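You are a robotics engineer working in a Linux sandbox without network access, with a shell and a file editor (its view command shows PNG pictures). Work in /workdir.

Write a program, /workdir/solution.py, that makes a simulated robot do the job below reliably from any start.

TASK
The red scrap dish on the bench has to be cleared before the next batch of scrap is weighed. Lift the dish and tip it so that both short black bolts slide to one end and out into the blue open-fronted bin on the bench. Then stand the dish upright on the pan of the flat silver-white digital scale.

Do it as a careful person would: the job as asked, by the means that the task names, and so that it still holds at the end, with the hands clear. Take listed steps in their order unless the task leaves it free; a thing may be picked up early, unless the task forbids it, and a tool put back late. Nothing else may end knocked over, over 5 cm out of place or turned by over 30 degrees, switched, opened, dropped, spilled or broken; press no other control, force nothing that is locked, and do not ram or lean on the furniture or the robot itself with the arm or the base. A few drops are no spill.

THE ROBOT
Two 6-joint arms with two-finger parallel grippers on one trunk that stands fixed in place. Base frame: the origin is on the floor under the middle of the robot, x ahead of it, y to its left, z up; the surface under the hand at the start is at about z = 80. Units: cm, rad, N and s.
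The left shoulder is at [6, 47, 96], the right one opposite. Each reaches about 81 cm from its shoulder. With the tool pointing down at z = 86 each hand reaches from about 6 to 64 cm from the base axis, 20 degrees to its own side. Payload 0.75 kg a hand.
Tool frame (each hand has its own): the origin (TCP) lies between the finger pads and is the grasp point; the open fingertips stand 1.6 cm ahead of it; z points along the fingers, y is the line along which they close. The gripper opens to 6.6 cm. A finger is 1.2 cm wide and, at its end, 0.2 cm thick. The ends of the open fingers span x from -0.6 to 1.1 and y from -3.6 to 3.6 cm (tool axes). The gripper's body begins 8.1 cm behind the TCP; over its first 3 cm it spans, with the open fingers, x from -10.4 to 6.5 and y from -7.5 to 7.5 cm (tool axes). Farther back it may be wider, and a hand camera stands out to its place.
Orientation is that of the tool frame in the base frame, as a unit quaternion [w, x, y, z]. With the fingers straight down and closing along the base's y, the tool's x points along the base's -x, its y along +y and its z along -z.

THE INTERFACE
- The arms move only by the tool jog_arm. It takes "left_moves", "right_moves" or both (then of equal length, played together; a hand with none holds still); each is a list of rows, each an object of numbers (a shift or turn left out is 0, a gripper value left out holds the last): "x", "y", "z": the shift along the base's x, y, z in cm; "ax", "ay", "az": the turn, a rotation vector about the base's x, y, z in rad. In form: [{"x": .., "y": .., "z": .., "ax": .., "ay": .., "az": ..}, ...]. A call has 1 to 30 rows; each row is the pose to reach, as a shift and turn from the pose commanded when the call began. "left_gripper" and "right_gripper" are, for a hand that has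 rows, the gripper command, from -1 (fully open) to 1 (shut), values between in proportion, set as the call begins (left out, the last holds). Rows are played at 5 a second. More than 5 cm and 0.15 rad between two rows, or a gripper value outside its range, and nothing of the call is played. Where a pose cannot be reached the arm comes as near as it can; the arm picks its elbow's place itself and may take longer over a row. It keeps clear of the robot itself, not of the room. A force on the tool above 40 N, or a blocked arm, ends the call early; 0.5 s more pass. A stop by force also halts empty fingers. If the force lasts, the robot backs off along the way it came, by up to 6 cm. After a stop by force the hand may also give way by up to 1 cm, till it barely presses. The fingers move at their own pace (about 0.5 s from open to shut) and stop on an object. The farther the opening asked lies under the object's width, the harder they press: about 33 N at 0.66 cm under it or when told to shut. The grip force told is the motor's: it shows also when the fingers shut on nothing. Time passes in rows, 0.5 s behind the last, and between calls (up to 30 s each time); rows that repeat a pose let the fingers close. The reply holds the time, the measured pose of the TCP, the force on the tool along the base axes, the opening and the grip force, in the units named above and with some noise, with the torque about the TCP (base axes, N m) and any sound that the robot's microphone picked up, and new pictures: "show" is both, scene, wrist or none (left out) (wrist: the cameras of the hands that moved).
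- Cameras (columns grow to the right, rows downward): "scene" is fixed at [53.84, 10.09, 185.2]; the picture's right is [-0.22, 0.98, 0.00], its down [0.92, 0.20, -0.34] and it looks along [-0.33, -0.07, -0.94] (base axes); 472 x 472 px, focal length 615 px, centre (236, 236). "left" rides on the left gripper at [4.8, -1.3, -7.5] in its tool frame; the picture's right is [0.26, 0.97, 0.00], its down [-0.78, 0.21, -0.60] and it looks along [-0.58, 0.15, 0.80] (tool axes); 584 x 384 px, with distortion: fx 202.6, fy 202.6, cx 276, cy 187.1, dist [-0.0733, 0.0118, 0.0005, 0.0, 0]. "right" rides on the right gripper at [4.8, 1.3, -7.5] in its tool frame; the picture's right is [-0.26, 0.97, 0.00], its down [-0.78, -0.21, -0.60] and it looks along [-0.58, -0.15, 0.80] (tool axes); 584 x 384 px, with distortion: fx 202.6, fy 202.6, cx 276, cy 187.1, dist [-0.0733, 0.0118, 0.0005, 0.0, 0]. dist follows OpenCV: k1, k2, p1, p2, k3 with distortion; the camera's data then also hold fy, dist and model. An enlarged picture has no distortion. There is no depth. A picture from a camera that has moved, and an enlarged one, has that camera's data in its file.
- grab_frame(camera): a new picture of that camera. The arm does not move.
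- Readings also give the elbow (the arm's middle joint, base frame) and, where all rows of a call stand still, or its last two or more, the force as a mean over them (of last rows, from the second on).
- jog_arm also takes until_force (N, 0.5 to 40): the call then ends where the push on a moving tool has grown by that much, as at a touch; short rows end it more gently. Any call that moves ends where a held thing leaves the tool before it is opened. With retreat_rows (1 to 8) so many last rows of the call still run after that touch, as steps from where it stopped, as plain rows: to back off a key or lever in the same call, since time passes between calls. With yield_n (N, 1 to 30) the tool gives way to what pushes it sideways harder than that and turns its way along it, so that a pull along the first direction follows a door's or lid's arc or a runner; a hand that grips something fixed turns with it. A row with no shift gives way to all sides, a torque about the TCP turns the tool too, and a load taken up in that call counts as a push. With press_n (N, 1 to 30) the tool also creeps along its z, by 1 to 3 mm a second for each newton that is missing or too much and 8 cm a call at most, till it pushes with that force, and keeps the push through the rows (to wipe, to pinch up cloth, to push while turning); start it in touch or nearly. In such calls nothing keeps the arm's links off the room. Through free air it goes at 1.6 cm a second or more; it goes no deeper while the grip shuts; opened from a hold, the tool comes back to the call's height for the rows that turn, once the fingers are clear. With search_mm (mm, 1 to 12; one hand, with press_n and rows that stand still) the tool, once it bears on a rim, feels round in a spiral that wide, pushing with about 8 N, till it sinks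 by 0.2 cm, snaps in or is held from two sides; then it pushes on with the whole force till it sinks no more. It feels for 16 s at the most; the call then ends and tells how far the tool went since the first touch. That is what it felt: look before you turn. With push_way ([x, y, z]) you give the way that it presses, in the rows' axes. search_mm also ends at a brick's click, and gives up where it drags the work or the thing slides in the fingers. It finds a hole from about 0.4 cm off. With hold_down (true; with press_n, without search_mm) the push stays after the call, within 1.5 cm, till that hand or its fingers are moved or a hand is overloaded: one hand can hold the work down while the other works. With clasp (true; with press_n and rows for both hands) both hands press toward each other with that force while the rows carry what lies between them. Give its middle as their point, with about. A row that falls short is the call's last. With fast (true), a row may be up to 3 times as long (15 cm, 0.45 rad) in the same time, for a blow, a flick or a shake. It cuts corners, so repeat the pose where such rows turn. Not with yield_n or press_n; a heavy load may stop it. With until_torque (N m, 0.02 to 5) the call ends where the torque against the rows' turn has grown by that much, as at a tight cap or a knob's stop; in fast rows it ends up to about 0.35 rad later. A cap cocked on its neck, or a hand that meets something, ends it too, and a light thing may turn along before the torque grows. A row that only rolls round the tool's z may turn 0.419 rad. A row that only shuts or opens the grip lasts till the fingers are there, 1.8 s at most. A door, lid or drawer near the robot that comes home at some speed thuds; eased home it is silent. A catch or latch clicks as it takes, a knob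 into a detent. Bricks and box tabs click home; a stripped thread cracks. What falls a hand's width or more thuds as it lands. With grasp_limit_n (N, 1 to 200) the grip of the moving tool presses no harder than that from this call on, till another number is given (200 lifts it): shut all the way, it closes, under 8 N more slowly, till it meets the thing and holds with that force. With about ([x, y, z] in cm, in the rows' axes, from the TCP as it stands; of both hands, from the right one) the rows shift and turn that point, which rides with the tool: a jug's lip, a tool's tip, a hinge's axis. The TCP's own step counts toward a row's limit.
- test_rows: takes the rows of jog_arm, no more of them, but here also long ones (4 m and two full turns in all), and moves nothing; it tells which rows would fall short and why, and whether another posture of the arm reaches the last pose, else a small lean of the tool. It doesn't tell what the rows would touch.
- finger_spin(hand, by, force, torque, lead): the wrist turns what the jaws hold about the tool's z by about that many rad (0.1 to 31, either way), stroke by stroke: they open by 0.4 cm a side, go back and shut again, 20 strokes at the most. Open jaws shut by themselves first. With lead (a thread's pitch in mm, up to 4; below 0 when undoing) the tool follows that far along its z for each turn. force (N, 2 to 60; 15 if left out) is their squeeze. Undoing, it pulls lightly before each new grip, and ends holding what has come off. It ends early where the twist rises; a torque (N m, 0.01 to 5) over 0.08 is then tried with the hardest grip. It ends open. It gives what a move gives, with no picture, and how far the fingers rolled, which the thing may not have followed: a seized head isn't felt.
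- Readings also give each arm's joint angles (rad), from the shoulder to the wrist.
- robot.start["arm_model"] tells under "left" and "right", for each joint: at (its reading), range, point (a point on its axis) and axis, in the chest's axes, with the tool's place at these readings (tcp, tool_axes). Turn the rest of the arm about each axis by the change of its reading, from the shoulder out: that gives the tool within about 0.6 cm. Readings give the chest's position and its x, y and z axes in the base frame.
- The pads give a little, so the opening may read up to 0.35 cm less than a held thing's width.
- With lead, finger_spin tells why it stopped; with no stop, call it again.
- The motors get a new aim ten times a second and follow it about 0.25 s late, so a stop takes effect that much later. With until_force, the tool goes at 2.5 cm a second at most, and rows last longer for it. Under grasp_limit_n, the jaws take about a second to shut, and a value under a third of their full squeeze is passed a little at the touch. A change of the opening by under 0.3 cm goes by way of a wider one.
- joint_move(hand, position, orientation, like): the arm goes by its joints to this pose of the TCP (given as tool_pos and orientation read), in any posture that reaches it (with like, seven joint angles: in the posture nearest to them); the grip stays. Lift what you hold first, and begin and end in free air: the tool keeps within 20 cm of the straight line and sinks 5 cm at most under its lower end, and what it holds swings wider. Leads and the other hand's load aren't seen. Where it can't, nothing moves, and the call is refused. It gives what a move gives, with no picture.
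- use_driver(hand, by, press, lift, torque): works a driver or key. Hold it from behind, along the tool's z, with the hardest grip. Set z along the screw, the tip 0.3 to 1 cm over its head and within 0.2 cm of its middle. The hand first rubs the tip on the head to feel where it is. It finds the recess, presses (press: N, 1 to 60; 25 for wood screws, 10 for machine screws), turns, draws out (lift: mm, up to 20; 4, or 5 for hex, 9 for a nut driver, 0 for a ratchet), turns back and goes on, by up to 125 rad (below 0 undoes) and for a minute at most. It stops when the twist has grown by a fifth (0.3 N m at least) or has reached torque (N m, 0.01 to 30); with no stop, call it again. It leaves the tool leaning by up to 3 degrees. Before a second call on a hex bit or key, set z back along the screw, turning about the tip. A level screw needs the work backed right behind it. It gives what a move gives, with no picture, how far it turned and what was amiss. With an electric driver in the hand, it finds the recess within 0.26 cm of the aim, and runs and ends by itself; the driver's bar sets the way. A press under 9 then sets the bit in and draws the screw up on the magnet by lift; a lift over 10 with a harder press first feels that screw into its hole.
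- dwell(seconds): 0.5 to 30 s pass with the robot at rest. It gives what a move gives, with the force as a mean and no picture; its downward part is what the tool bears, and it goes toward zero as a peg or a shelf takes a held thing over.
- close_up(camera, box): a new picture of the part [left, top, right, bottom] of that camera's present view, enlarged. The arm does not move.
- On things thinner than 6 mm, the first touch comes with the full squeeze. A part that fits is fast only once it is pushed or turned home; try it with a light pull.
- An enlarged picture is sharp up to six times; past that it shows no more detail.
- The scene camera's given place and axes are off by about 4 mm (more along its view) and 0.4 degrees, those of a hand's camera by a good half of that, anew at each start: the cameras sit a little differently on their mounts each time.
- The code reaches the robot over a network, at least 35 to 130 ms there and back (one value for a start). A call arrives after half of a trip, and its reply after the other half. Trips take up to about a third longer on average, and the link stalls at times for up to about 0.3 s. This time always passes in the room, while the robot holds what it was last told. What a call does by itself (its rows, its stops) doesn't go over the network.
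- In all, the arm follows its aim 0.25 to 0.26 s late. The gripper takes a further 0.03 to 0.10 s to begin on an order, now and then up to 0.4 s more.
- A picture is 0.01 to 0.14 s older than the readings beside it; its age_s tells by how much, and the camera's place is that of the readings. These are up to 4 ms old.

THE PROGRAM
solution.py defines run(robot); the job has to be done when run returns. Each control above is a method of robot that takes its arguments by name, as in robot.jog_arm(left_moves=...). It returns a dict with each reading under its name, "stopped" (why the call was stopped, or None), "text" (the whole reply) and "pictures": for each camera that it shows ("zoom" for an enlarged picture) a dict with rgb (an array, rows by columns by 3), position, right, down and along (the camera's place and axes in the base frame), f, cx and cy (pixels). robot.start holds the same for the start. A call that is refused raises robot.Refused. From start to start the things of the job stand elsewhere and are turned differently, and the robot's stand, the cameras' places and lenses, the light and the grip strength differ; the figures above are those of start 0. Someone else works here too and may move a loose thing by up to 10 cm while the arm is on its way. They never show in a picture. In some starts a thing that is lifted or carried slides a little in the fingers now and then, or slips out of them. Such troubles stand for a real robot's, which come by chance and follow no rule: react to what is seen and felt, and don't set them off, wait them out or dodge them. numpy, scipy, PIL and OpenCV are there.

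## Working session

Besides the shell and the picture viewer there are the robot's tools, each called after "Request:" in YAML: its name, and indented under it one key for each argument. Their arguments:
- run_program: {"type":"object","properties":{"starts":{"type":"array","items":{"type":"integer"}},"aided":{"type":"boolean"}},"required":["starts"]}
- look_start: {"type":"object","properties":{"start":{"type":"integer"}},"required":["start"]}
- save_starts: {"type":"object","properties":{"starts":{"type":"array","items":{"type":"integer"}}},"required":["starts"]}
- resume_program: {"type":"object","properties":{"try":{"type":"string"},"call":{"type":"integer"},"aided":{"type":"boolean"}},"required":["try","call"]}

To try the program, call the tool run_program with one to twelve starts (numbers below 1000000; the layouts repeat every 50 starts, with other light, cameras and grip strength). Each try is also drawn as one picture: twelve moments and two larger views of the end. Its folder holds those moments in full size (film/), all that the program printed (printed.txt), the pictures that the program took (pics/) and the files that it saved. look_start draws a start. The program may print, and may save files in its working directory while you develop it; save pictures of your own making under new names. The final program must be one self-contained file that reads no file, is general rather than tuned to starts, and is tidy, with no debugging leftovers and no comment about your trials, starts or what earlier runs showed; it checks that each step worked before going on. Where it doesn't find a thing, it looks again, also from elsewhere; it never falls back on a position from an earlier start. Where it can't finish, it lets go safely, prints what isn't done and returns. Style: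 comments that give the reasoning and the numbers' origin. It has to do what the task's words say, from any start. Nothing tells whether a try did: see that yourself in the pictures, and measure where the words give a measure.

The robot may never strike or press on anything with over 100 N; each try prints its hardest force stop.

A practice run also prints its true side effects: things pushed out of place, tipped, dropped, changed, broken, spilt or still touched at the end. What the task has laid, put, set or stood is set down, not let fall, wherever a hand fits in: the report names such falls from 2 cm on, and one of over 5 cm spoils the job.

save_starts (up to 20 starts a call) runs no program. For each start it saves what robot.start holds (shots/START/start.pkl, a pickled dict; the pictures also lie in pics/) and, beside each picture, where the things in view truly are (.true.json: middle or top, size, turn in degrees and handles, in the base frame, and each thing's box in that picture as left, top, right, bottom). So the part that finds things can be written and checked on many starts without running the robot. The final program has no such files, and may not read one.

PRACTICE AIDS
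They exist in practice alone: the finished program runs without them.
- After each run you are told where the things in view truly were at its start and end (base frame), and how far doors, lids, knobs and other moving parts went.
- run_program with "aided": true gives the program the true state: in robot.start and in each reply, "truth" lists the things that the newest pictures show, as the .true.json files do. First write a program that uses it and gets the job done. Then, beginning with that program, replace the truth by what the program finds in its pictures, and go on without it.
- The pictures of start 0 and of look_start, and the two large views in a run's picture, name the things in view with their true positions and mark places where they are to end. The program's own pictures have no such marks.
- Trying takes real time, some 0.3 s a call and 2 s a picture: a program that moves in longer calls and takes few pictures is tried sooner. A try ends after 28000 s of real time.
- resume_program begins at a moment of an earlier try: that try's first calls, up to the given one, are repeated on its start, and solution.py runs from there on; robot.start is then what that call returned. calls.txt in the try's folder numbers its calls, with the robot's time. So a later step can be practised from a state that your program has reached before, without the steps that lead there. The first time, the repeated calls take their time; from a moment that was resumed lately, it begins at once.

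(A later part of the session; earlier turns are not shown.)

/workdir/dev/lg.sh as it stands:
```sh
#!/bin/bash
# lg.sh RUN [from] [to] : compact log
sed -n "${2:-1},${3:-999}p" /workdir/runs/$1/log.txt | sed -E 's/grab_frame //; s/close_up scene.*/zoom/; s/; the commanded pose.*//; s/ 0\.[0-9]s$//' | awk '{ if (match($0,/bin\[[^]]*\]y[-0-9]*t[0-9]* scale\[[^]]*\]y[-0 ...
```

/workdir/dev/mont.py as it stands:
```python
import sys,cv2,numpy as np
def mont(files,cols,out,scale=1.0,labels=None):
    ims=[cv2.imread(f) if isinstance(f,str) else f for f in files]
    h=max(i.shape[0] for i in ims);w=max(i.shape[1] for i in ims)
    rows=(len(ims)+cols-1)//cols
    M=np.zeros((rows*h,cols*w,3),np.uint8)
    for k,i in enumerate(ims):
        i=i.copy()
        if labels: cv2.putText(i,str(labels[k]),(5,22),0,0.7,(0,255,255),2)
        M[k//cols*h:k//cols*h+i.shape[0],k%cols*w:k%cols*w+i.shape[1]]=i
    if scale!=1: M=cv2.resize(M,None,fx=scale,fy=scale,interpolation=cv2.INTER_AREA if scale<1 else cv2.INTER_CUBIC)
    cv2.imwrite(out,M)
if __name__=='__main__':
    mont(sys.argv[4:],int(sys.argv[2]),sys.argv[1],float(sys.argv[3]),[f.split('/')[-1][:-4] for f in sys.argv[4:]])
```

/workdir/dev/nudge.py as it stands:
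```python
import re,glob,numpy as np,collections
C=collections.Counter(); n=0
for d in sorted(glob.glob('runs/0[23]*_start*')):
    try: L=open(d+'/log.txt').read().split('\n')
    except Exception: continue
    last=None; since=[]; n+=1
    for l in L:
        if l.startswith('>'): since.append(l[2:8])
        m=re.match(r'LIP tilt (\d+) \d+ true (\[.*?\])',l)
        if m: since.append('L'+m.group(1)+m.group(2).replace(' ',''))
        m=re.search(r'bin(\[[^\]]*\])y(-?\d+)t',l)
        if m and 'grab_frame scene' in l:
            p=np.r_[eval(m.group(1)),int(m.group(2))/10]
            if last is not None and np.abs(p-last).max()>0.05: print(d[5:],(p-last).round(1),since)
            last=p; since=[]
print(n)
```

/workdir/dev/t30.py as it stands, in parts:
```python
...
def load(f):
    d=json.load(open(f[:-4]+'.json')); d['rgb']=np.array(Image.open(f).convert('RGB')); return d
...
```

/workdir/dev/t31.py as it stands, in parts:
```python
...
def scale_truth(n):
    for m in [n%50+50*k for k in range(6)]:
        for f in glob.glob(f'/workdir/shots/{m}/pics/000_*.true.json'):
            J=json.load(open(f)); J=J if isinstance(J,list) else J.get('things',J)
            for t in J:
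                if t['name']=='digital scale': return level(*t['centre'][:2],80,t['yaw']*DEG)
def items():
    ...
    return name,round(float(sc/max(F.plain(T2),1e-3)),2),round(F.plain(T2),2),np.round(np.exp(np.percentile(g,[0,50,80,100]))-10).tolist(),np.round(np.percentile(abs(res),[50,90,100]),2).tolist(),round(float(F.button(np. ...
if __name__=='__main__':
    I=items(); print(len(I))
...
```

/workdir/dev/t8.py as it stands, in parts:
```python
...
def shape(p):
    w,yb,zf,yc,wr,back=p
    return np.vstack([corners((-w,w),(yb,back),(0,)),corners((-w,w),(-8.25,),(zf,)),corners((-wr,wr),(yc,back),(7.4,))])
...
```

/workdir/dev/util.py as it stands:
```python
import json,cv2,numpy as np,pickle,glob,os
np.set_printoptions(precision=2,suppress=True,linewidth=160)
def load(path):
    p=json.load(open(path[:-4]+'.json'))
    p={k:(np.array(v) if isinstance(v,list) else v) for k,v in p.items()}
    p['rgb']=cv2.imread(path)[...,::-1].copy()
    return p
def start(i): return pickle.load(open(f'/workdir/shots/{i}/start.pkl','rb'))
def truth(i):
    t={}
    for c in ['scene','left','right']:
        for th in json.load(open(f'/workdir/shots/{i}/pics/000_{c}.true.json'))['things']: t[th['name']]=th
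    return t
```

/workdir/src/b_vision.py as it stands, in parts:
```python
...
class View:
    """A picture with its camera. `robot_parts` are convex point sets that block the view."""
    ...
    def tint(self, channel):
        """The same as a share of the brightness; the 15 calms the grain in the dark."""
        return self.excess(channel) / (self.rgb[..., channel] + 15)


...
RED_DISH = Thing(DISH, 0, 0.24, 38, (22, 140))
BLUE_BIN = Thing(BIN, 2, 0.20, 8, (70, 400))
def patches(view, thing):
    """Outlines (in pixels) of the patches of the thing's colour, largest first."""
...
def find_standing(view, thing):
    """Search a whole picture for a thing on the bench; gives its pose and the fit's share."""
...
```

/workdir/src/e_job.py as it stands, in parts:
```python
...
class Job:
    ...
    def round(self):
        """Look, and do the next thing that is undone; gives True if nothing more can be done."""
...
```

Request:
run_program:
  starts: [300,303,305,309,311,313,316,320,321,326,327,329]
  aided: true

```text
start 300: the program ran to its end; ended at 146 s after 120 calls; force stops 0; side effects: none; picture: runs/035_start300/film.png
truly, at the start (base frame, cm): scrap dish middle [35.0, 5.0, 81.5], turned -90.0 degrees; reject bin middle [33.1, 24.4, 83.7], turned -103.0 degrees; short reject bolt middle [35.0, 6.5, 81.6], turned -90.0 degrees; short reject bolt middle [35.0, 3.5, 81.6], turned -90.0 degrees; digital scale pan top [37.8, -17.0, 81.8], turned -90.0 degrees; digital scale middle [36.0, -17.0, 80.9], turned -90.0 degrees; digital scale tare button middle [27.4, -22.5, 81.9], slid to -0.0 (shut 0.0, open 0.2); flange bolt middle [54.5, 20.5, 82.6], turned -90.0 degrees; flange bolt middle [54.5, 16.0, 82.6], turned -67.0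 degrees; flange bolt middle [54.5, 11.5, 82.6], turned -44.0 degrees; direction switch middle [61.4, 44.0, 107.5], slid to 0.0 (shut 0.0, open 1.2); left nest clamp middle [60.5, -6.9, 88.2], turned to 0.0 degrees (shut 0.0, open 100.0); alignment pin middle [54.5, 0.0, 82.7], turned -70.0 degrees; flange bolt middle [58.0, 20.5, 82.6], turned -21.0 degrees; flange bolt middle [58.0, 16.0, 82.6], turned 2.0 degrees; alignment pin middle [54.5, 3.5, 82.7], turned -90.0 degrees
truly, at the end (base frame, cm): scrap dish middle [37.7, -17.2, 83.3], turned -82.0 degrees; reject bin middle [33.1, 24.4, 83.7], turned -104.0 degrees; short reject bolt middle [36.3, 28.5, 81.2], turned 109.0 degrees; short reject bolt middle [38.5, 23.7, 81.2], turned -48.0 degrees; digital scale pan top [37.8, -17.0, 81.8], turned -90.0 degrees; digital scale tare button middle [27.4, -22.5, 81.9], slid to -0.0 (shut 0.0, open 0.2); digital scale middle [36.0, -17.0, 80.9], turned -90.0 degrees
truly, parts that move: digital scale tare button slides from 0 (shut) to 2 (open) mm: -0 at the start, -0 to -0 on the way, -0 at the end; direction switch slides from 0 (shut) to 12 (open) mm: 0 at the start, 0 to 0 on the way, 0 at the end; left nest clamp turns from 0 (shut) to 100 (open) degrees: 0 at the start, 0 to 0 on the way, 0 at the end; test bolt turns from 0 (shut) to 790 (open) degrees: 0 at the start, 0 to 0 on the way, 0 at the end; right bench drawer slides from 0 (shut) to 330 (open) mm: 0 at the start, 0 to 0 on the way, 0 at the end
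Setback: the dish is not in the fingers.
Done: both bolts are in the bin and the dish stands on the scale.

start 303: the program ran to its end; ended at 514 s after 394 calls; force stops 0; side effects: none; picture: runs/035_start303/film.png
truly, at the start (base frame, cm): scrap dish middle [35.0, 0.0, 81.5], turned -90.0 degrees; reject bin middle [38.8, 20.0, 83.7], turned 61.0 degrees; short reject bolt middle [35.0, 1.5, 81.6], turned -90.0 degrees; short reject bolt middle [35.0, -1.5, 81.6], turned -90.0 degrees; digital scale pan top [37.8, -22.0, 81.8], turned -90.0 degrees; digital scale middle [36.0, -22.0, 80.9], turned -90.0 degrees; digital scale tare button middle [27.4, -27.5, 81.9], slid to -0.0 (shut 0.0, open 0.2); flange bolt middle [54.5, 11.0, 82.6], turned -67.0 degrees; flange bolt middle [54.5, 6.5, 82.6], turned -44.0 degrees; flange bolt middle [54.5, 15.5, 82.6], turned -90.0 degrees; left nest clamp middle [60.5, -11.9, 88.2], turned to 0.0 degrees (shut 0.0, open 100.0); alignment pin middle [54.5, -5.0, 82.7], turned -70.0 degrees; alignment pin middle [54.5, -1.5, 82.7], turned -90.0 degrees; flange bolt middle [58.0, 11.0, 82.6], turned 2.0 degrees; flange bolt middle [58.0, 6.5, 82.6], turned 25.0 degrees; flange bolt middle [58.0, 15.5, 82.6], turned -21.0 degrees
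truly, at the end (base frame, cm): scrap dish middle [37.5, -22.3, 83.3], turned -88.0 degrees; reject bin middle [39.0, 20.7, 83.7], turned 59.0 degrees; short reject bolt middle [34.3, 18.7, 81.4], turned 38.0 degrees; short reject bolt middle [36.9, 23.9, 81.2], turned 31.0 degrees; digital scale pan top [37.8, -22.0, 81.8], turned -90.0 degrees; digital scale tare button middle [27.4, -27.5, 81.9], slid to -0.0 (shut 0.0, open 0.2); digital scale middle [36.0, -22.0, 80.9], turned -90.0 degrees
truly, parts that move: digital scale tare button slides from 0 (shut) to 2 (open) mm: -0 at the start, -0 to -0 on the way, -0 at the end; left nest clamp turns from 0 (shut) to 100 (open) degrees: 0 at the start, 0 to 0 on the way, 0 at the end; test bolt turns from 0 (shut) to 790 (open) degrees: 0 at the start, 0 to 0 on the way, 0 at the end; right bench drawer slides from 0 (shut) to 330 (open) mm: 0 at the start, 0 to 0 on the way, 0 at the end
Setback: the bin cannot be reached with this hold.
Setback: the bin cannot be reached with this hold.
Setback: the bin cannot be reached with this hold.
Setback: the bin cannot be reached with this hold.
Setback: the dish has been moved.
Done: both bolts are in the bin and the dish stands on the scale.

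start 305: the program ran to its end; ended at 217 s after 170 calls; force stops 0; side effects: none; picture: runs/035_start305/film.png
truly, at the start (base frame, cm): scrap dish middle [35.0, -5.0, 81.5], turned -90.0 degrees; reject bin middle [38.0, 24.8, 83.7], turned -98.0 degrees; short reject bolt middle [35.0, -3.5, 81.6], turned -90.0 degrees; short reject bolt middle [35.0, -6.5, 81.6], turned -90.0 degrees; digital scale pan top [37.8, -27.0, 81.8], turned -90.0 degrees; digital scale middle [36.0, -27.0, 80.9], turned -90.0 degrees; digital scale tare button middle [27.4, -32.5, 81.9], slid to -0.0 (shut 0.0, open 0.2); flange bolt middle [54.5, 10.5, 82.6], turned -90.0 degrees; flange bolt middle [54.5, 6.0, 82.6], turned -67.0 degrees; direction switch middle [61.4, 34.0, 107.5], slid to 0.0 (shut 0.0, open 1.2); alignment pin middle [54.5, -10.0, 82.7], turned -70.0 degrees; alignment pin middle [54.5, -6.5, 82.7], turned -90.0 degrees; left nest clamp middle [60.5, -16.9, 88.2], turned to 0.0 degrees (shut 0.0, open 100.0); flange bolt middle [54.5, 1.5, 82.6], turned -44.0 degrees; battery pack middle [62.0, 37.0, 111.9], turned -90.0 degrees; flange bolt middle [58.0, 10.5, 82.6], turned -21.0 degrees
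truly, at the end (base frame, cm): scrap dish middle [37.6, -26.6, 83.3], turned -87.0 degrees; reject bin middle [38.0, 24.8, 83.7], turned -98.0 degrees; short reject bolt middle [39.5, 22.2, 81.3], turned -33.0 degrees; short reject bolt middle [41.2, 23.4, 81.2], turned 14.0 degrees; digital scale pan top [37.8, -27.0, 81.8], turned -90.0 degrees; digital scale tare button middle [27.4, -32.5, 81.9], slid to -0.0 (shut 0.0, open 0.2); digital scale middle [36.0, -27.0, 80.9], turned -90.0 degrees
truly, parts that move: digital scale tare button slides from 0 (shut) to 2 (open) mm: -0 at the start, -0 to -0 on the way, -0 at the end; direction switch slides from 0 (shut) to 12 (open) mm: 0 at the start, 0 to 0 on the way, 0 at the end; left nest clamp turns from 0 (shut) to 100 (open) degrees: 0 at the start, 0 to 0 on the way, 0 at the end; test bolt turns from 0 (shut) to 790 (open) degrees: 0 at the start, 0 to 0 on the way, 0 at the end; right bench drawer slides from 0 (shut) to 330 (open) mm: 0 at the start, 0 to 0 on the way, 0 at the end
Setback: the dish has slid too far to be tipped.
Setback: the dish is not in the fingers.
Done: both bolts are in the bin and the dish stands on the scale.

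start 309: the program ran to its end; ended at 148 s after 111 calls; force stops 0; side effects: none; picture: runs/035_start309/film.png
truly, at the start (base frame, cm): scrap dish middle [35.0, 0.0, 81.5], turned -90.0 degrees; reject bin middle [36.1, 34.2, 83.7], turned -95.0 degrees; short reject bolt middle [35.0, 1.5, 81.6], turned -90.0 degrees; short reject bolt middle [35.0, -1.5, 81.6], turned -90.0 degrees; digital scale pan top [37.8, -22.0, 81.8], turned -90.0 degrees; digital scale middle [36.0, -22.0, 80.9], turned -90.0 degrees; digital scale tare button middle [27.4, -27.5, 81.9], slid to -0.0 (shut 0.0, open 0.2); direction switch middle [61.4, 39.0, 107.5], slid to 0.0 (shut 0.0, open 1.2); flange bolt middle [54.5, 15.5, 82.6], turned -90.0 degrees; flange bolt middle [54.5, 11.0, 82.6], turned -67.0 degrees; battery pack middle [62.0, 42.0, 111.9], turned -90.0 degrees; flange bolt middle [54.5, 6.5, 82.6], turned -44.0 degrees; flange bolt middle [58.0, 15.5, 82.6], turned -21.0 degrees; flange bolt middle [58.0, 11.0, 82.6], turned 2.0 degrees; alignment pin middle [54.5, -5.0, 82.7], turned -70.0 degrees; test bolt middle [60.0, 27.5, 85.6], turned to 0.0 degrees (shut 0.0, open 790.0)
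truly, at the end (base frame, cm): scrap dish middle [38.1, -21.5, 83.3], turned -92.0 degrees; reject bin middle [36.1, 34.2, 83.7], turned -95.0 degrees; short reject bolt middle [38.6, 35.5, 81.2], turned -31.0 degrees; short reject bolt middle [40.9, 35.4, 81.4], turned 169.0 degrees; digital scale pan top [37.8, -22.0, 81.8], turned -90.0 degrees; digital scale tare button middle [27.4, -27.5, 81.9], slid to -0.0 (shut 0.0, open 0.2); digital scale middle [36.0, -22.0, 80.9], turned -90.0 degrees
truly, parts that move: digital scale tare button slides from 0 (shut) to 2 (open) mm: -0 at the start, -0 to -0 on the way, -0 at the end; direction switch slides from 0 (shut) to 12 (open) mm: 0 at the start, 0 to 0 on the way, 0 at the end; test bolt turns from 0 (shut) to 790 (open) degrees: 0 at the start, 0 to 0 on the way, 0 at the end; left nest clamp turns from 0 (shut) to 100 (open) degrees: 0 at the start, 0 to 0 on the way, 0 at the end; left bench drawer slides from 0 (shut) to 330 (open) mm: 0 at the start, 0 to 0 on the way, 0 at the end; right bench drawer slides from 0 (shut) to 330 (open) mm: 0 at the start, 0 to 0 on the way, 0 at the end
Setback: the dish has been moved.
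Done: both bolts are in the bin and the dish stands on the scale.

start 311: the program ran to its end; ended at 141 s after 103 calls; force stops 0; side effects: none; picture: runs/035_start311/film.png
truly, at the start (base frame, cm): scrap dish middle [35.0, 5.0, 81.5], turned -90.0 degrees; reject bin middle [41.1, 27.5, 83.7], turned 93.0 degrees; short reject bolt middle [35.0, 6.5, 81.6], turned -90.0 degrees; short reject bolt middle [35.0, 3.5, 81.6], turned -90.0 degrees; digital scale pan top [37.8, -17.0, 81.8], turned -90.0 degrees; digital scale middle [36.0, -17.0, 80.9], turned -90.0 degrees; digital scale tare button middle [27.4, -22.5, 81.9], slid to -0.0 (shut 0.0, open 0.2); flange bolt middle [54.5, 20.5, 82.6], turned -90.0 degrees; flange bolt middle [54.5, 16.0, 82.6], turned -67.0 degrees; left nest clamp middle [60.5, -6.9, 88.2], turned to 0.0 degrees (shut 0.0, open 100.0); direction switch middle [61.4, 44.0, 107.5], slid to 0.0 (shut 0.0, open 1.2); flange bolt middle [54.5, 11.5, 82.6], turned -44.0 degrees; alignment pin middle [54.5, 0.0, 82.7], turned -70.0 degrees; alignment pin middle [54.5, 3.5, 82.7], turned -90.0 degrees; flange bolt middle [58.0, 20.5, 82.6], turned -21.0 degrees; flange bolt middle [58.0, 16.0, 82.6], turned 2.0 degrees
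truly, at the end (base frame, cm): scrap dish middle [37.8, -16.8, 83.3], turned -89.0 degrees; reject bin middle [41.1, 27.4, 83.7], turned 93.0 degrees; short reject bolt middle [39.0, 23.1, 81.2], turned 146.0 degrees; short reject bolt middle [41.3, 23.9, 81.7], turned -120.0 degrees; digital scale pan top [37.8, -17.0, 81.8], turned -90.0 degrees; digital scale tare button middle [27.4, -22.5, 81.9], slid to -0.0 (shut 0.0, open 0.2); digital scale middle [36.0, -17.0, 80.9], turned -90.0 degrees
truly, parts that move: digital scale tare button slides from 0 (shut) to 2 (open) mm: -0 at the start, -0 to -0 on the way, -0 at the end; left nest clamp turns from 0 (shut) to 100 (open) degrees: 0 at the start, 0 to 0 on the way, 0 at the end; direction switch slides from 0 (shut) to 12 (open) mm: 0 at the start, 0 to 0 on the way, 0 at the end; test bolt turns from 0 (shut) to 790 (open) degrees: 0 at the start, 0 to 0 on the way, 0 at the end
Done: both bolts are in the bin and the dish stands on the scale.

start 313: the program ran to its end; ended at 146 s after 112 calls; force stops 0; side effects: none; picture: runs/035_start313/film.png
truly, at the start (base frame, cm): scrap dish middle [35.0, 0.0, 81.5], turned -90.0 degrees; reject bin middle [29.3, 31.4, 83.7], turned -13.0 degrees; short reject bolt middle [35.0, 1.5, 81.6], turned -90.0 degrees; short reject bolt middle [35.0, -1.5, 81.6], turned -90.0 degrees; digital scale pan top [37.8, -22.0, 81.8], turned -90.0 degrees; digital scale middle [36.0, -22.0, 80.9], turned -90.0 degrees; digital scale tare button middle [27.4, -27.5, 81.9], slid to -0.0 (shut 0.0, open 0.2); direction switch middle [61.4, 39.0, 107.5], slid to 0.0 (shut 0.0, open 1.2); flange bolt middle [54.5, 15.5, 82.6], turned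 -90.0 degrees; flange bolt middle [54.5, 11.0, 82.6], turned -67.0 degrees; flange bolt middle [54.5, 6.5, 82.6], turned -44.0 degrees; battery pack middle [62.0, 42.0, 111.9], turned -90.0 degrees; flange bolt middle [58.0, 15.5, 82.6], turned -21.0 degrees; flange bolt middle [58.0, 11.0, 82.6], turned 2.0 degrees; alignment pin middle [54.5, -5.0, 82.7], turned -70.0 degrees; test bolt middle [60.0, 27.5, 85.6], turned to 0.0 degrees (shut 0.0, open 790.0)
truly, at the end (base frame, cm): scrap dish middle [37.8, -21.8, 83.3], turned -95.0 degrees; reject bin middle [29.3, 31.3, 83.7], turned -13.0 degrees; short reject bolt middle [31.0, 31.9, 81.2], turned 96.0 degrees; short reject bolt middle [25.0, 31.8, 81.2], turned -179.0 degrees; digital scale pan top [37.8, -22.0, 81.8], turned -90.0 degrees; digital scale tare button middle [27.4, -27.5, 81.9], slid to -0.0 (shut 0.0, open 0.2); digital scale middle [36.0, -22.0, 80.9], turned -90.0 degrees
truly, parts that move: digital scale tare button slides from 0 (shut) to 2 (open) mm: -0 at the start, -0 to -0 on the way, -0 at the end; direction switch slides from 0 (shut) to 12 (open) mm: 0 at the start, 0 to 0 on the way, 0 at the end; test bolt turns from 0 (shut) to 790 (open) degrees: 0 at the start, 0 to 0 on the way, 0 at the end; left nest clamp turns from 0 (shut) to 100 (open) degrees: 0 at the start, 0 to 0 on the way, 0 at the end
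Setback: the dish has been moved.
Done: both bolts are in the bin and the dish stands on the scale.

start 316: the program ran to its end; ended at 129 s after 100 calls; force stops 0; side effects: none; picture: runs/035_start316/film.png
truly, at the start (base frame, cm): scrap dish middle [35.0, 0.0, 81.5], turned -90.0 degrees; reject bin middle [39.7, 29.7, 83.7], turned 129.0 degrees; short reject bolt middle [35.0, 1.5, 81.6], turned -90.0 degrees; short reject bolt middle [35.0, -1.5, 81.6], turned -90.0 degrees; digital scale pan top [37.8, -22.0, 81.8], turned -90.0 degrees; digital scale middle [36.0, -22.0, 80.9], turned -90.0 degrees; digital scale tare button middle [27.4, -27.5, 81.9], slid to -0.0 (shut 0.0, open 0.2); left nest clamp middle [60.5, -11.9, 88.2], turned to 0.0 degrees (shut 0.0, open 100.0); alignment pin middle [54.5, -5.0, 82.7], turned -70.0 degrees; alignment pin middle [54.5, -1.5, 82.7], turned -90.0 degrees; flange bolt middle [54.5, 6.5, 82.6], turned -44.0 degrees; flange bolt middle [54.5, 15.5, 82.6], turned -90.0 degrees; flange bolt middle [54.5, 11.0, 82.6], turned -67.0 degrees; direction switch middle [61.4, 39.0, 107.5], slid to 0.0 (shut 0.0, open 1.2)
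truly, at the end (base frame, cm): scrap dish middle [37.5, -21.8, 83.3], turned -90.0 degrees; reject bin middle [39.7, 29.6, 83.7], turned 128.0 degrees; short reject bolt middle [42.9, 32.7, 81.4], turned -45.0 degrees; digital scale pan top [37.8, -22.0, 81.8], turned -90.0 degrees; digital scale tare button middle [27.4, -27.5, 81.9], slid to -0.0 (shut 0.0, open 0.2); digital scale middle [36.0, -22.0, 80.9], turned -90.0 degrees
truly, parts that move: digital scale tare button slides from 0 (shut) to 2 (open) mm: -0 at the start, -0 to -0 on the way, -0 at the end; left nest clamp turns from 0 (shut) to 100 (open) degrees: 0 at the start, 0 to 0 on the way, 0 at the end; direction switch slides from 0 (shut) to 12 (open) mm: 0 at the start, 0 to 0 on the way, 0 at the end; test bolt turns from 0 (shut) to 790 (open) degrees: 0 at the start, 0 to 0 on the way, 0 at the end; scanner trigger slides from 0 (shut) to 4 (open) mm: -0 at the start, -0 to -0 on the way, -0 at the end
Done: both bolts are in the bin and the dish stands on the scale.

start 320: the program ran to its end; ended at 140 s after 99 calls; force stops 0; side effects: none; picture: runs/035_start320/film.png
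truly, at the start (base frame, cm): scrap dish middle [35.0, 0.0, 81.5], turned -90.0 degrees; reject bin middle [34.8, 29.0, 83.7], turned 66.0 degrees; short reject bolt middle [35.0, 1.5, 81.6], turned -90.0 degrees; short reject bolt middle [35.0, -1.5, 81.6], turned -90.0 degrees; digital scale pan top [37.8, -22.0, 81.8], turned -90.0 degrees; digital scale middle [36.0, -22.0, 80.9], turned -90.0 degrees; digital scale tare button middle [27.4, -27.5, 81.9], slid to -0.0 (shut 0.0, open 0.2); direction switch middle [61.4, 39.0, 107.5], slid to 0.0 (shut 0.0, open 1.2); flange bolt middle [54.5, 15.5, 82.6], turned -90.0 degrees; battery pack middle [62.0, 42.0, 111.9], turned -90.0 degrees; flange bolt middle [54.5, 11.0, 82.6], turned -67.0 degrees; flange bolt middle [54.5, 6.5, 82.6], turned -44.0 degrees; flange bolt middle [58.0, 15.5, 82.6], turned -21.0 degrees; test bolt middle [60.0, 27.5, 85.6], turned to 0.0 degrees (shut 0.0, open 790.0); cordless nutrunner middle [62.0, 42.0, 95.3], turned -90.0 degrees; left nest clamp middle [60.5, -11.9, 88.2], turned to 0.0 degrees (shut 0.0, open 100.0)
truly, at the end (base frame, cm): scrap dish middle [37.7, -21.7, 83.3], turned -90.0 degrees; reject bin middle [34.8, 29.0, 83.7], turned 66.0 degrees; short reject bolt middle [30.1, 26.8, 81.2], turned 110.0 degrees; short reject bolt middle [31.7, 25.4, 81.7], turned 108.0 degrees; digital scale pan top [37.8, -22.0, 81.8], turned -90.0 degrees; digital scale tare button middle [27.4, -27.5, 81.9], slid to -0.0 (shut 0.0, open 0.2); digital scale middle [36.0, -22.0, 80.9], turned -90.0 degrees
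truly, parts that move: digital scale tare button slides from 0 (shut) to 2 (open) mm: -0 at the start, -0 to -0 on the way, -0 at the end; direction switch slides from 0 (shut) to 12 (open) mm: 0 at the start, 0 to 0 on the way, 0 at the end; test bolt turns from 0 (shut) to 790 (open) degrees: 0 at the start, 0 to 0 on the way, 0 at the end; left nest clamp turns from 0 (shut) to 100 (open) degrees: 0 at the start, 0 to 0 on the way, 0 at the end; right bench drawer slides from 0 (shut) to 330 (open) mm: 0 at the start, 0 to 0 on the way, 0 at the end
Done: both bolts are in the bin and the dish stands on the scale.

start 321: the program ran to its end; ended at 140 s after 101 calls; force stops 0; side effects: none; picture: runs/035_start321/film.png
truly, at the start (base frame, cm): scrap dish middle [35.0, 0.0, 81.5], turned -90.0 degrees; reject bin middle [39.5, 24.0, 83.7], turned 98.0 degrees; short reject bolt middle [35.0, 1.5, 81.6], turned -90.0 degrees; short reject bolt middle [35.0, -1.5, 81.6], turned -90.0 degrees; digital scale pan top [37.8, -22.0, 81.8], turned -90.0 degrees; digital scale middle [36.0, -22.0, 80.9], turned -90.0 degrees; digital scale tare button middle [27.4, -27.5, 81.9], slid to -0.0 (shut 0.0, open 0.2); direction switch middle [61.4, 39.0, 107.5], slid to 0.0 (shut 0.0, open 1.2); flange bolt middle [54.5, 15.5, 82.6], turned -90.0 degrees; flange bolt middle [54.5, 11.0, 82.6], turned -67.0 degrees; flange bolt middle [54.5, 6.5, 82.6], turned -44.0 degrees; battery pack middle [62.0, 42.0, 111.9], turned -90.0 degrees; flange bolt middle [58.0, 15.5, 82.6], turned -21.0 degrees; flange bolt middle [58.0, 11.0, 82.6], turned 2.0 degrees; left nest clamp middle [60.5, -11.9, 88.2], turned to 0.0 degrees (shut 0.0, open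 100.0); alignment pin middle [54.5, -5.0, 82.7], turned -70.0 degrees
truly, at the end (base frame, cm): scrap dish middle [37.8, -22.0, 83.3], turned -92.0 degrees; reject bin middle [39.5, 24.0, 83.7], turned 98.0 degrees; short reject bolt middle [38.3, 26.5, 81.2], turned 133.0 degrees; short reject bolt middle [39.9, 24.1, 81.2], turned 17.0 degrees; digital scale pan top [37.8, -22.0, 81.8], turned -90.0 degrees; digital scale tare button middle [27.4, -27.5, 81.9], slid to -0.0 (shut 0.0, open 0.2); digital scale middle [36.0, -22.0, 80.9], turned -90.0 degrees
truly, parts that move: digital scale tare button slides from 0 (shut) to 2 (open) mm: -0 at the start, -0 to -0 on the way, -0 at the end; direction switch slides from 0 (shut) to 12 (open) mm: 0 at the start, 0 to 0 on the way, 0 at the end; left nest clamp turns from 0 (shut) to 100 (open) degrees: 0 at the start, 0 to 0 on the way, 0 at the end; test bolt turns from 0 (shut) to 790 (open) degrees: 0 at the start, 0 to 0 on the way, 0 at the end; right bench drawer slides from 0 (shut) to 330 (open) mm: 0 at the start, 0 to 0 on the way, 0 at the end
Done: both bolts are in the bin and the dish stands on the scale.

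start 326: the program ran to its end; ended at 132 s after 103 calls; force stops 0; side effects: none; picture: runs/035_start326/film.png
truly, at the start (base frame, cm): scrap dish middle [35.0, 0.0, 81.5], turned -90.0 degrees; reject bin middle [39.6, 29.3, 83.7], turned -96.0 degrees; short reject bolt middle [35.0, 1.5, 81.6], turned -90.0 degrees; short reject bolt middle [35.0, -1.5, 81.6], turned -90.0 degrees; digital scale pan top [37.8, -22.0, 81.8], turned -90.0 degrees; digital scale middle [36.0, -22.0, 80.9], turned -90.0 degrees; digital scale tare button middle [27.4, -27.5, 81.9], slid to -0.0 (shut 0.0, open 0.2); flange bolt middle [54.5, 11.0, 82.6], turned -67.0 degrees; flange bolt middle [54.5, 15.5, 82.6], turned -90.0 degrees; flange bolt middle [54.5, 6.5, 82.6], turned -44.0 degrees; left nest clamp middle [60.5, -11.9, 88.2], turned to 0.0 degrees (shut 0.0, open 100.0); alignment pin middle [54.5, -5.0, 82.7], turned -70.0 degrees; alignment pin middle [54.5, -1.5, 82.7], turned -90.0 degrees; flange bolt middle [58.0, 11.0, 82.6], turned 2.0 degrees; flange bolt middle [58.0, 15.5, 82.6], turned -21.0 degrees; flange bolt middle [58.0, 6.5, 82.6], turned 25.0 degrees
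truly, at the end (base frame, cm): scrap dish middle [37.6, -21.9, 83.3], turned -92.0 degrees; reject bin middle [39.6, 29.2, 83.7], turned -97.0 degrees; short reject bolt middle [38.9, 28.9, 81.2], turned -128.0 degrees; short reject bolt middle [43.4, 31.4, 81.7], turned -106.0 degrees; digital scale pan top [37.8, -22.0, 81.8], turned -90.0 degrees; digital scale tare button middle [27.4, -27.5, 81.9], slid to -0.0 (shut 0.0, open 0.2); digital scale middle [36.0, -22.0, 80.9], turned -90.0 degrees
truly, parts that move: digital scale tare button slides from 0 (shut) to 2 (open) mm: -0 at the start, -0 to -0 on the way, -0 at the end; left nest clamp turns from 0 (shut) to 100 (open) degrees: 0 at the start, 0 to 0 on the way, 0 at the end; test bolt turns from 0 (shut) to 790 (open) degrees: 0 at the start, 0 to 0 on the way, 0 at the end; direction switch slides from 0 (shut) to 12 (open) mm: 0 at the start, 0 to 0 on the way, 0 at the end; nutrunner trigger slides from 0 (shut) to 6 (open) mm: -0 at the start, -0 to -0 on the way, -0 at the end; right bench drawer slides from 0 (shut) to 330 (open) mm: 0 at the start, 0 to 0 on the way, 0 at the end
Done: both bolts are in the bin and the dish stands on the scale.

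start 327: the program ran to its end; ended at 146 s after 112 calls; force stops 0; side effects: none; picture: runs/035_start327/film.png
truly, at the start (base frame, cm): scrap dish middle [35.0, 5.0, 81.5], turned -90.0 degrees; reject bin middle [32.5, 36.0, 83.7], turned 63.0 degrees; short reject bolt middle [35.0, 6.5, 81.6], turned -90.0 degrees; short reject bolt middle [35.0, 3.5, 81.6], turned -90.0 degrees; digital scale pan top [37.8, -17.0, 81.8], turned -90.0 degrees; digital scale middle [36.0, -17.0, 80.9], turned -90.0 degrees; digital scale tare button middle [27.4, -22.5, 81.9], slid to -0.0 (shut 0.0, open 0.2); flange bolt middle [54.5, 20.5, 82.6], turned -90.0 degrees; flange bolt middle [54.5, 16.0, 82.6], turned -67.0 degrees; flange bolt middle [54.5, 11.5, 82.6], turned -44.0 degrees; left nest clamp middle [60.5, -6.9, 88.2], turned to 0.0 degrees (shut 0.0, open 100.0); alignment pin middle [54.5, 0.0, 82.7], turned -70.0 degrees; flange bolt middle [58.0, 20.5, 82.6], turned -21.0 degrees; flange bolt middle [58.0, 16.0, 82.6], turned 2.0 degrees; alignment pin middle [54.5, 3.5, 82.7], turned -90.0 degrees; flange bolt middle [58.0, 11.5, 82.6], turned 25.0 degrees
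truly, at the end (base frame, cm): scrap dish middle [37.9, -18.0, 83.3], turned -94.0 degrees; reject bin middle [32.5, 36.0, 83.7], turned 62.0 degrees; short reject bolt middle [31.2, 34.6, 81.2], turned -171.0 degrees; short reject bolt middle [28.5, 36.9, 81.4], turned -20.0 degrees; digital scale pan top [37.8, -17.0, 81.8], turned -90.0 degrees; digital scale tare button middle [27.4, -22.5, 81.9], slid to -0.0 (shut 0.0, open 0.2); digital scale middle [36.0, -17.0, 80.9], turned -90.0 degrees
truly, parts that move: digital scale tare button slides from 0 (shut) to 2 (open) mm: -0 at the start, -0 to -0 on the way, -0 at the end; left nest clamp turns from 0 (shut) to 100 (open) degrees: 0 at the start, 0 to 0 on the way, 0 at the end; test bolt turns from 0 (shut) to 790 (open) degrees: 0 at the start, 0 to 0 on the way, 0 at the end; direction switch slides from 0 (shut) to 12 (open) mm: 0 at the start, 0 to 0 on the way, 0 at the end
Setback: the dish has been moved.
Done: both bolts are in the bin and the dish stands on the scale.

start 329: the program ran to its end; ended at 144 s after 109 calls; force stops 0; side effects: none; picture: runs/035_start329/film.png
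truly, at the start (base frame, cm): scrap dish middle [40.0, 5.0, 81.5], turned -90.0 degrees; reject bin middle [39.4, 34.1, 83.7], turned -176.0 degrees; short reject bolt middle [40.0, 6.5, 81.6], turned -90.0 degrees; short reject bolt middle [40.0, 3.5, 81.6], turned -90.0 degrees; digital scale pan top [42.8, -17.0, 81.8], turned -90.0 degrees; digital scale tare button middle [32.4, -22.5, 81.9], slid to -0.0 (shut 0.0, open 0.2); digital scale middle [41.0, -17.0, 80.9], turned -90.0 degrees; flange bolt middle [59.5, 20.5, 82.6], turned -90.0 degrees; flange bolt middle [59.5, 16.0, 82.6], turned -67.0 degrees; flange bolt middle [59.5, 11.5, 82.6], turned -44.0 degrees; direction switch middle [66.4, 44.0, 107.5], slid to 0.0 (shut 0.0, open 1.2)
truly, at the end (base frame, cm): scrap dish middle [43.1, -17.0, 83.3], turned -89.0 degrees; reject bin middle [39.4, 34.1, 83.7], turned -176.0 degrees; short reject bolt middle [42.3, 29.2, 81.2], turned 38.0 degrees; short reject bolt middle [39.2, 34.9, 81.2], turned 108.0 degrees; digital scale pan top [42.8, -17.0, 81.8], turned -90.0 degrees; digital scale tare button middle [32.4, -22.5, 81.9], slid to -0.0 (shut 0.0, open 0.2); digital scale middle [41.0, -17.0, 80.9], turned -90.0 degrees
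truly, parts that move: digital scale tare button slides from 0 (shut) to 2 (open) mm: -0 at the start, -0 to -0 on the way, -0 at the end; direction switch slides from 0 (shut) to 12 (open) mm: 0 at the start, 0 to 0 on the way, 0 at the end; test bolt turns from 0 (shut) to 790 (open) degrees: 0 at the start, 0 to 0 on the way, 0 at the end; left bench drawer slides from 0 (shut) to 330 (open) mm: 0 at the start, 0 to 0 on the way, 0 at the end; left nest clamp turns from 0 (shut) to 100 (open) degrees: 0 at the start, 0 to 0 on the way, 0 at the end
Setback: the dish has been moved.
Done: both bolts are in the bin and the dish stands on the scale.
```

```bash
cd /workdir && python3 dev/nudge.py | grep 035_start303 | cut -c1-200; W=130 dev/lg.sh 035_start303 | grep "^> t\|^> st\|^> put\|!!!\|= take\|measure_hold\|find_standing dish\|bolts_in_dish\|LIP" | cut -c1-95 | head -70
```

```text
035_start303 [ 0.1  0.4  0.  -0.1] ['lower ']
035_start303 [ 0.   0.2  0.  -0.1] ['lower ']
035_start303 [0.1 0.1 0.  0. ] ['L125[-2.3,2.1,8.9]', 'stand ']
 = find_standing dish [35.2,-0.4,80.0]y90t0 1.00
 = bolts_in_dish [[35.2,-2.1,81.6],[35.2,0.9,81.6]]
> take left
 = measure_hold [1.5,3.8,2.2] lean -21 roll -1 twist 1
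 = take [1.5,3.8,2.6] lean -20 roll -0 twist 0 1.1s
> tip left
 = measure_hold [1.5,3.9,2.1] lean -21 roll -2 twist 1
LIP tilt 69 66 true [-0.9,1.5,9.8] read [-0.8,1.2,11.0] aim [-0.9,0.9,11.6] axis [0.31,-0.95,-0
 = measure_hold [1.2,4.0,2.0] lean -20 roll -4 twist 1
 = measure_hold [1.4,3.9,1.9] lean -20 roll -4 twist 1
 = bolts_in_dish [[38.1,18.4,95.7],[39.8,18.1,95.7]]
!!! the bin cannot be reached with this hold
 = measure_hold [1.4,3.9,1.9] lean -20 roll -3 twist 1
> stand left
 = measure_hold [1.4,3.8,2.2] lean -21 roll -2 twist 1
 = find_standing dish [35.1,-0.6,80.0]y85t0 1.00
 = bolts_in_dish [[32.0,-3.9,81.6],[33.7,-4.0,81.6]]
> take right
 = measure_hold [-1.8,-4.0,2.7] lean 31 roll -3 twist -0
 = take [-1.5,-3.8,2.6] lean 30 roll 0 twist 0 3.8s
> stand right
 = measure_hold [-1.8,-4.0,2.7] lean 32 roll -4 twist -1
 = find_standing dish [32.1,-2.3,80.0]y89t0 1.00
 = bolts_in_dish [[30.6,-5.7,81.6],[29.9,-0.8,81.6]]
> take left
 = measure_hold [0.0,3.8,2.6] lean -42 roll 0 twist 0
 = take [-0.0,3.8,2.6] lean -40 roll -0 twist 0 1.1s
> tip left
 = measure_hold [0.1,3.8,2.7] lean -43 roll 1 twist -0
LIP tilt 70 66 true [-0.7,1.7,9.3] read [-0.8,1.5,10.0] aim [-1.0,1.1,10.9] axis [0.15,-0.99,-0
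 = measure_hold [0.0,3.8,2.7] lean -43 roll 1 twist -0
 = measure_hold [0.1,3.9,2.6] lean -43 roll 1 twist 0
 = bolts_in_dish [[37.5,18.5,94.9]]
!!! the bin cannot be reached with this hold
 = measure_hold [0.1,3.9,2.6] lean -43 roll 1 twist 0
> stand left
 = measure_hold [0.0,3.8,2.8] lean -42 roll 1 twist 0
 = find_standing dish [35.2,-0.7,80.0]y85t0 1.00
 = bolts_in_dish [[33.8,-4.5,81.6],[33.3,-0.2,81.6]]
> take right
 = measure_hold [-1.7,-4.1,2.7] lean 30 roll -2 twist -0
 = take [-1.5,-3.8,2.6] lean 30 roll 0 twist 0 3.3s
> stand right
 = measure_hold [-1.8,-4.1,2.7] lean 32 roll -3 twist -0
 = find_standing dish [32.2,-2.3,80.0]y89t0 1.00
 = bolts_in_dish [[29.4,-4.4,81.6],[31.7,-4.5,81.6]]
> take left
 = measure_hold [1.6,3.8,2.6] lean -30 roll -0 twist 0
 = take [1.5,3.8,2.6] lean -30 roll -0 twist 0 1.0s
> tip left
 = measure_hold [1.7,3.9,2.5] lean -31 roll -1 twist 1
LIP tilt 69 66 true [-0.6,1.6,9.0] read [-0.7,1.4,10.0] aim [-0.9,0.9,10.9] axis [0.33,-0.94,-0
 = measure_hold [1.4,4.0,2.5] lean -29 roll -3 twist 0
 = measure_hold [1.6,3.9,2.4] lean -30 roll -1 twist 1
 = bolts_in_dish [[35.7,19.4,94.9],[39.7,17.9,94.9]]
!!! the bin cannot be reached with this hold
 = measure_hold [1.6,3.9,2.4] lean -30 roll -1 twist 1
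> stand left
 = measure_hold [1.7,3.8,2.6] lean -30 roll -0 twist 0
 = find_standing dish [35.0,-0.7,80.0]y85t0 1.00
 = bolts_in_dish [[32.0,-3.6,81.6],[34.0,-2.3,81.6]]
> take left
 = measure_hold [1.5,3.9,2.3] lean -21 roll -1 twist 1
 = take [1.5,3.8,2.6] lean -20 roll -0 twist 0 1.0s
> tip left
 = measure_hold [1.5,3.9,2.2] lean -21 roll -2 twist 1
LIP tilt 69 67 true [-0.8,1.6,9.6] read [-0.6,1.2,10.9] aim [-0.9,0.9,11.6] axis [0.34,-0.94,-0
 = measure_hold [1.3,4.0,2.1] lean -20 roll -3 twist 1
 = measure_hold [1.4,3.9,2.1] lean -20 roll -3 twist 1
 = bolts_in_dish [[39.8,18.4,95.7],[37.6,19.3,95.7]]
```

```bash
cd /workdir && n=$(grep -n "> tip" runs/035_start303/log.txt | head -1 | cut -d: -f1); W=170 dev/lg.sh 035_start303 $((n-6)) $((n+34)) | cut -c1-150; grep -n "bin_moved True" runs/035_start303/log.txt | wc -l; python3 -c "
import json;print(json.load(open('runs/035_start303/pics/000_scene.json'))['position'])"
```

```text
 = take [1.5,3.8,2.6] lean -20 roll -0 twist 0 1.1s
 17 scene dish[34.3,0.9,82.9]y-90t3 bin[38.8,20.0,83.7]y61t0 scale[36.0,-22.0,80.9]y-90t0 b[[34.3,2.4,83.1],[34.3,-0.6,83.0]]
 = track bin [39.0,19.9,80.0]y61t0 1.00
 = bin_moved False
 18 l 30 t 36.0 [40.33,12.84,93.96] F [20.4,-20.6,3.4] q [-0.16,1.9,-0.62] w 0.21 29.1  
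 19 l 3 t 37.1 [40.09,12.87,92.82] F [20.6,-23.8,1.0] q [-0.24,1.77,-0.88] w 0.21 28.9  
> tip left
 20 left dish[36.9,15.0,92.4]y77t4  b[[36.6,13.5,92.5],[37.2,16.5,92.7]]
 = track dish [36.4,15.0,90.9]y-99t3 1.00
 = measure_hold [1.5,3.9,2.1] lean -21 roll -2 twist 1
 21 scene dish[36.9,15.0,92.4]y77t4 
 = track bin [39.0,19.8,80.0]y61t0 1.00
 = bin_moved False
 22 zoom
 = track dish [37.1,14.7,91.5]y-102t1 0.94
 = true_offset [0.9,-0.3,0.6] seen in bin [-0.7,0.5,14.6]
 23 l 16 t 41.4 [40.86,16.06,96.57] F [14.4,-8.1,-3.4] q [0.92,1.19,-1.76] w 0.21 29.2  
LIP tilt 69 66 true [-0.9,1.5,9.8] read [-0.8,1.2,11.0] aim [-0.9,0.9,11.6] axis [0.31,-0.95,-0.05] bolts [[-2.3,-2.1,10.6],[-2.7,-0.3,10.6]]
 24 left dish[36.5,16.7,93.9]y75t66  b[[39.5,17.0,90.6],[37.8,17.5,90.6]]
 = track dish [36.6,15.3,94.8]y-96t68 0.94
 = measure_hold [1.2,4.0,2.0] lean -20 roll -4 twist 1
 25 scene dish[36.5,16.7,93.9]y75t66 
 = track bin [39.0,19.9,80.0]y61t0 0.00
 = find_standing bin [36.8,-75.5,80.0]y-89t0 0.81
 = bin_moved True
 26 l 14 t 45.6 [40.05,12.95,96.05] F [-17.2,22.3,-7.5] q [-0.24,1.8,-0.9] w 0.21 29.0  
 27 left dish[36.9,15.1,95.5]y77t2  b[[40.4,17.7,95.1],[38.6,18.1,95.2]]
 = track dish [36.4,15.0,94.1]y-100t1 1.00
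 = measure_hold [1.4,3.9,1.9] lean -20 roll -4 twist 1
 = bolts_in_dish [[38.1,18.4,95.7],[39.8,18.1,95.7]]
 28 scene dish[36.9,15.1,95.5]y77t2 
 = track bin [36.7,-75.5,80.0]y-90t0 0.76
 = bin_moved False
!!! the bin cannot be reached with this hold
> round
 29 l 3 t 47.3 [40.08,12.94,98.94] F [-18.5,23.2,-9.6] q [-0.25,1.89,-0.92] w 0.21 28.9  
 30 left dish[36.9,15.1,98.4]y77t2  b[[40.3,17.7,98.0],[38.5,18.1,98.1]]
 = track dish [36.5,14.9,97.0]y-100t1 1.00
 = measure_hold [1.4,3.9,1.9] lean -20 roll -3 twist 1
 31 scene dish[36.9,15.1,98.5]y77t2  b[[40.3,17.7,98.1],[38.5,18.1,98.1]]
 = track bin [36.7,-75.5,80.0]y-90t0 0.77
4
[59.38, 34.79, 215.3]
```

```bash
cd /workdir/dev && cat > t41.py <<'E'
from t31 import *
def go(it):
    name,f,parts,T=it; n=int(name[1:])
    B=None
    for m in [n%50+50*k for k in range(6)]:
        if os.path.exists(f'/workdir/shots/{m}'):
            t=truth(m)
            if 'reject bin' in t: B=np.array(t['reject bin']['centre'][:2])
    v=View('scene',load(f),parts); out={}
    for thing,k in ((BLUE_BIN,'bin'),(RED_DISH,'dish')):
        P=patches(v,thing); res=[]
        for o in P:
            S.patches=lambda a,b:[o]
            G,sh=S.find_standing(v,thing)
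            if G is not None:
                m=cv2.fillPoly(np.zeros(v.rgb.shape[:2],np.uint8),[o.astype(np.int32)],1)>0
                res.append((round(sh,2),G[:2,3].round().tolist(),round(float(np.median(v.tint(thing.channel)[m])),2)))
        out[k]=res
    tb=[r for r in out['bin'] if norm(r[1]-B)<4]; fb=[r for r in out['bin'] if norm(r[1]-B)>=4]
    return name,tb,fb,[r for r in out['dish'] if not (30<r[1][0]<45 and abs(r[1][1])<8)]
if __name__=='__main__':
    I=items()
    with Pool() as p: Rr=p.map(go,I)
    print(len(Rr),'true min (rest)',sorted([(r[1],r[0]) for r in Rr if r[0][0]=='r'])[:5])
    print('true tint',np.percentile([r[1][0][2] for r in Rr if r[1]],[0,5,50,100]))
    F=sorted([(x,r[0]) for r in Rr for x in r[2]],reverse=True); print(len(F),F[:14]); print('false tint',np.percentile([x[0][2] for x in F],[0,50,95,100]))
    print('false dish',sorted([(x,r[0]) for r in Rr for x in r[3]],reverse=True)[:6])
E
OMP_NUM_THREADS=1 timeout 560 python3 t41.py; cd ..; python3 dev/mont.py dev/m.png 1 1.5 runs/035_start303/pics/003_scene.png
```

```text
156 true min (rest) [([(0.74, [35.0, 22.0], 0.47)], 'r56'), ([(0.78, [42.0, 28.0], 0.32)], 'r111'), ([(0.79, [47.0, 25.0], 0.34)], 'r68'), ([(0.8, [32.0, 32.0], 0.39)], 'r101'), ([(0.8, [46.0, 24.0], 0.37)], 'r18')]
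true tint [0.3  0.34 0.4  0.51]
22 [((0.94, [39.0, -76.0], 0.26), 's226'), ((0.89, [36.0, -70.0], 0.26), 's261'), ((0.81, [35.0, -70.0], 0.29), 's207'), ((0.7, [61.0, 27.0], 0.21), 'r153'), ((0.63, [32.0, -76.0], 0.27), 'r30'), ((0.6, [35.0, -74.0], 0.3), 's228'), ((0.59, [60.0, 23.0], 0.21), 's205'), ((0.58, [58.0, 26.0], 0.21), 'r115'), ((0.57, [59.0, 30.0], 0.22), 's253'), ((0.55, [58.0, 36.0], 0.21), 's250'), ((0.54, [58.0, 25.0], 0.21), 's215'), ((0.53, [64.0, 35.0], 0.21), 's264'), ((0.51, [58.0, 34.0], 0.21), 's257'), ((0.45, [64.0, 25.0], 0.22), 's204')]
false tint [0.21 0.21 0.29 0.3 ]
false dish [((0.7, [82.0, 83.0], 0.42), 's257'), ((0.5, [77.0, 72.0], 0.63), 's225')][ WARN:0@0.018] global loadsave.cpp:275 findDecoder imread_('runs/035_start303/pics/003_scene.png'): can't open/read file: check file path/integrity
Traceback (most recent call last):
  File "/workdir/dev/mont.py", line 14, in <module>
    mont(sys.argv[4:],int(sys.argv[2]),sys.argv[1],float(sys.argv[3]),[f.split('/')[-1][:-4] for f in sys.argv[4:]])
    ~~~~^^^^^^^^^^^^^^^^^^^^^^^^^^^^^^^^^^^^^^^^^^^^^^^^^^^^^^^^^^^^^^^^^^^^^^^^^^^^^^^^^^^^^^^^^^^^^^^^^^^^^^^^^^^^
  File "/workdir/dev/mont.py", line 4, in mont
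    h=max(i.shape[0] for i in ims);w=max(i.shape[1] for i in ims)
  File "/workdir/dev/mont.py", line 4, in <genexpr>
    h=max(i.shape[0] for i in ims);w=max(i.shape[1] for i in ims)
          ^^^^^^^
AttributeError: 'NoneType' object has no attribute 'shape'
```

View /workdir/dev/m.png

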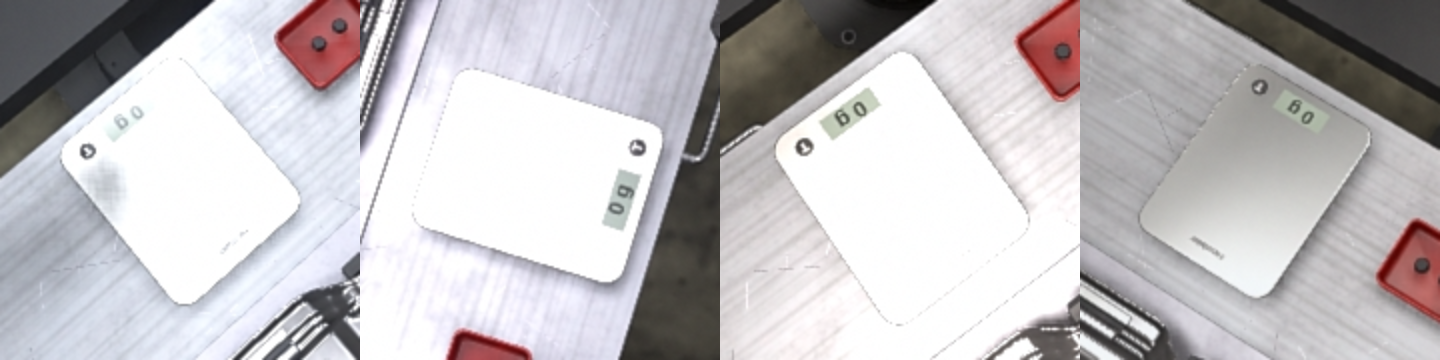

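```bash
cd /workdir && python3 dev/mont.py dev/m.png 3 1.0 shots/226/pics/000_scene.png shots/261/pics/000_scene.png $(ls runs/*_start153/pics/003_scene.png | head -1) $(ls runs/*_start111/pics/003_scene.png | head -1) $(ls runs/*_start56/pics/003_scene.png | head -1) $(ls runs/*_start68/pics/003_scene.png | head -1)
```

```text
(no output)
```

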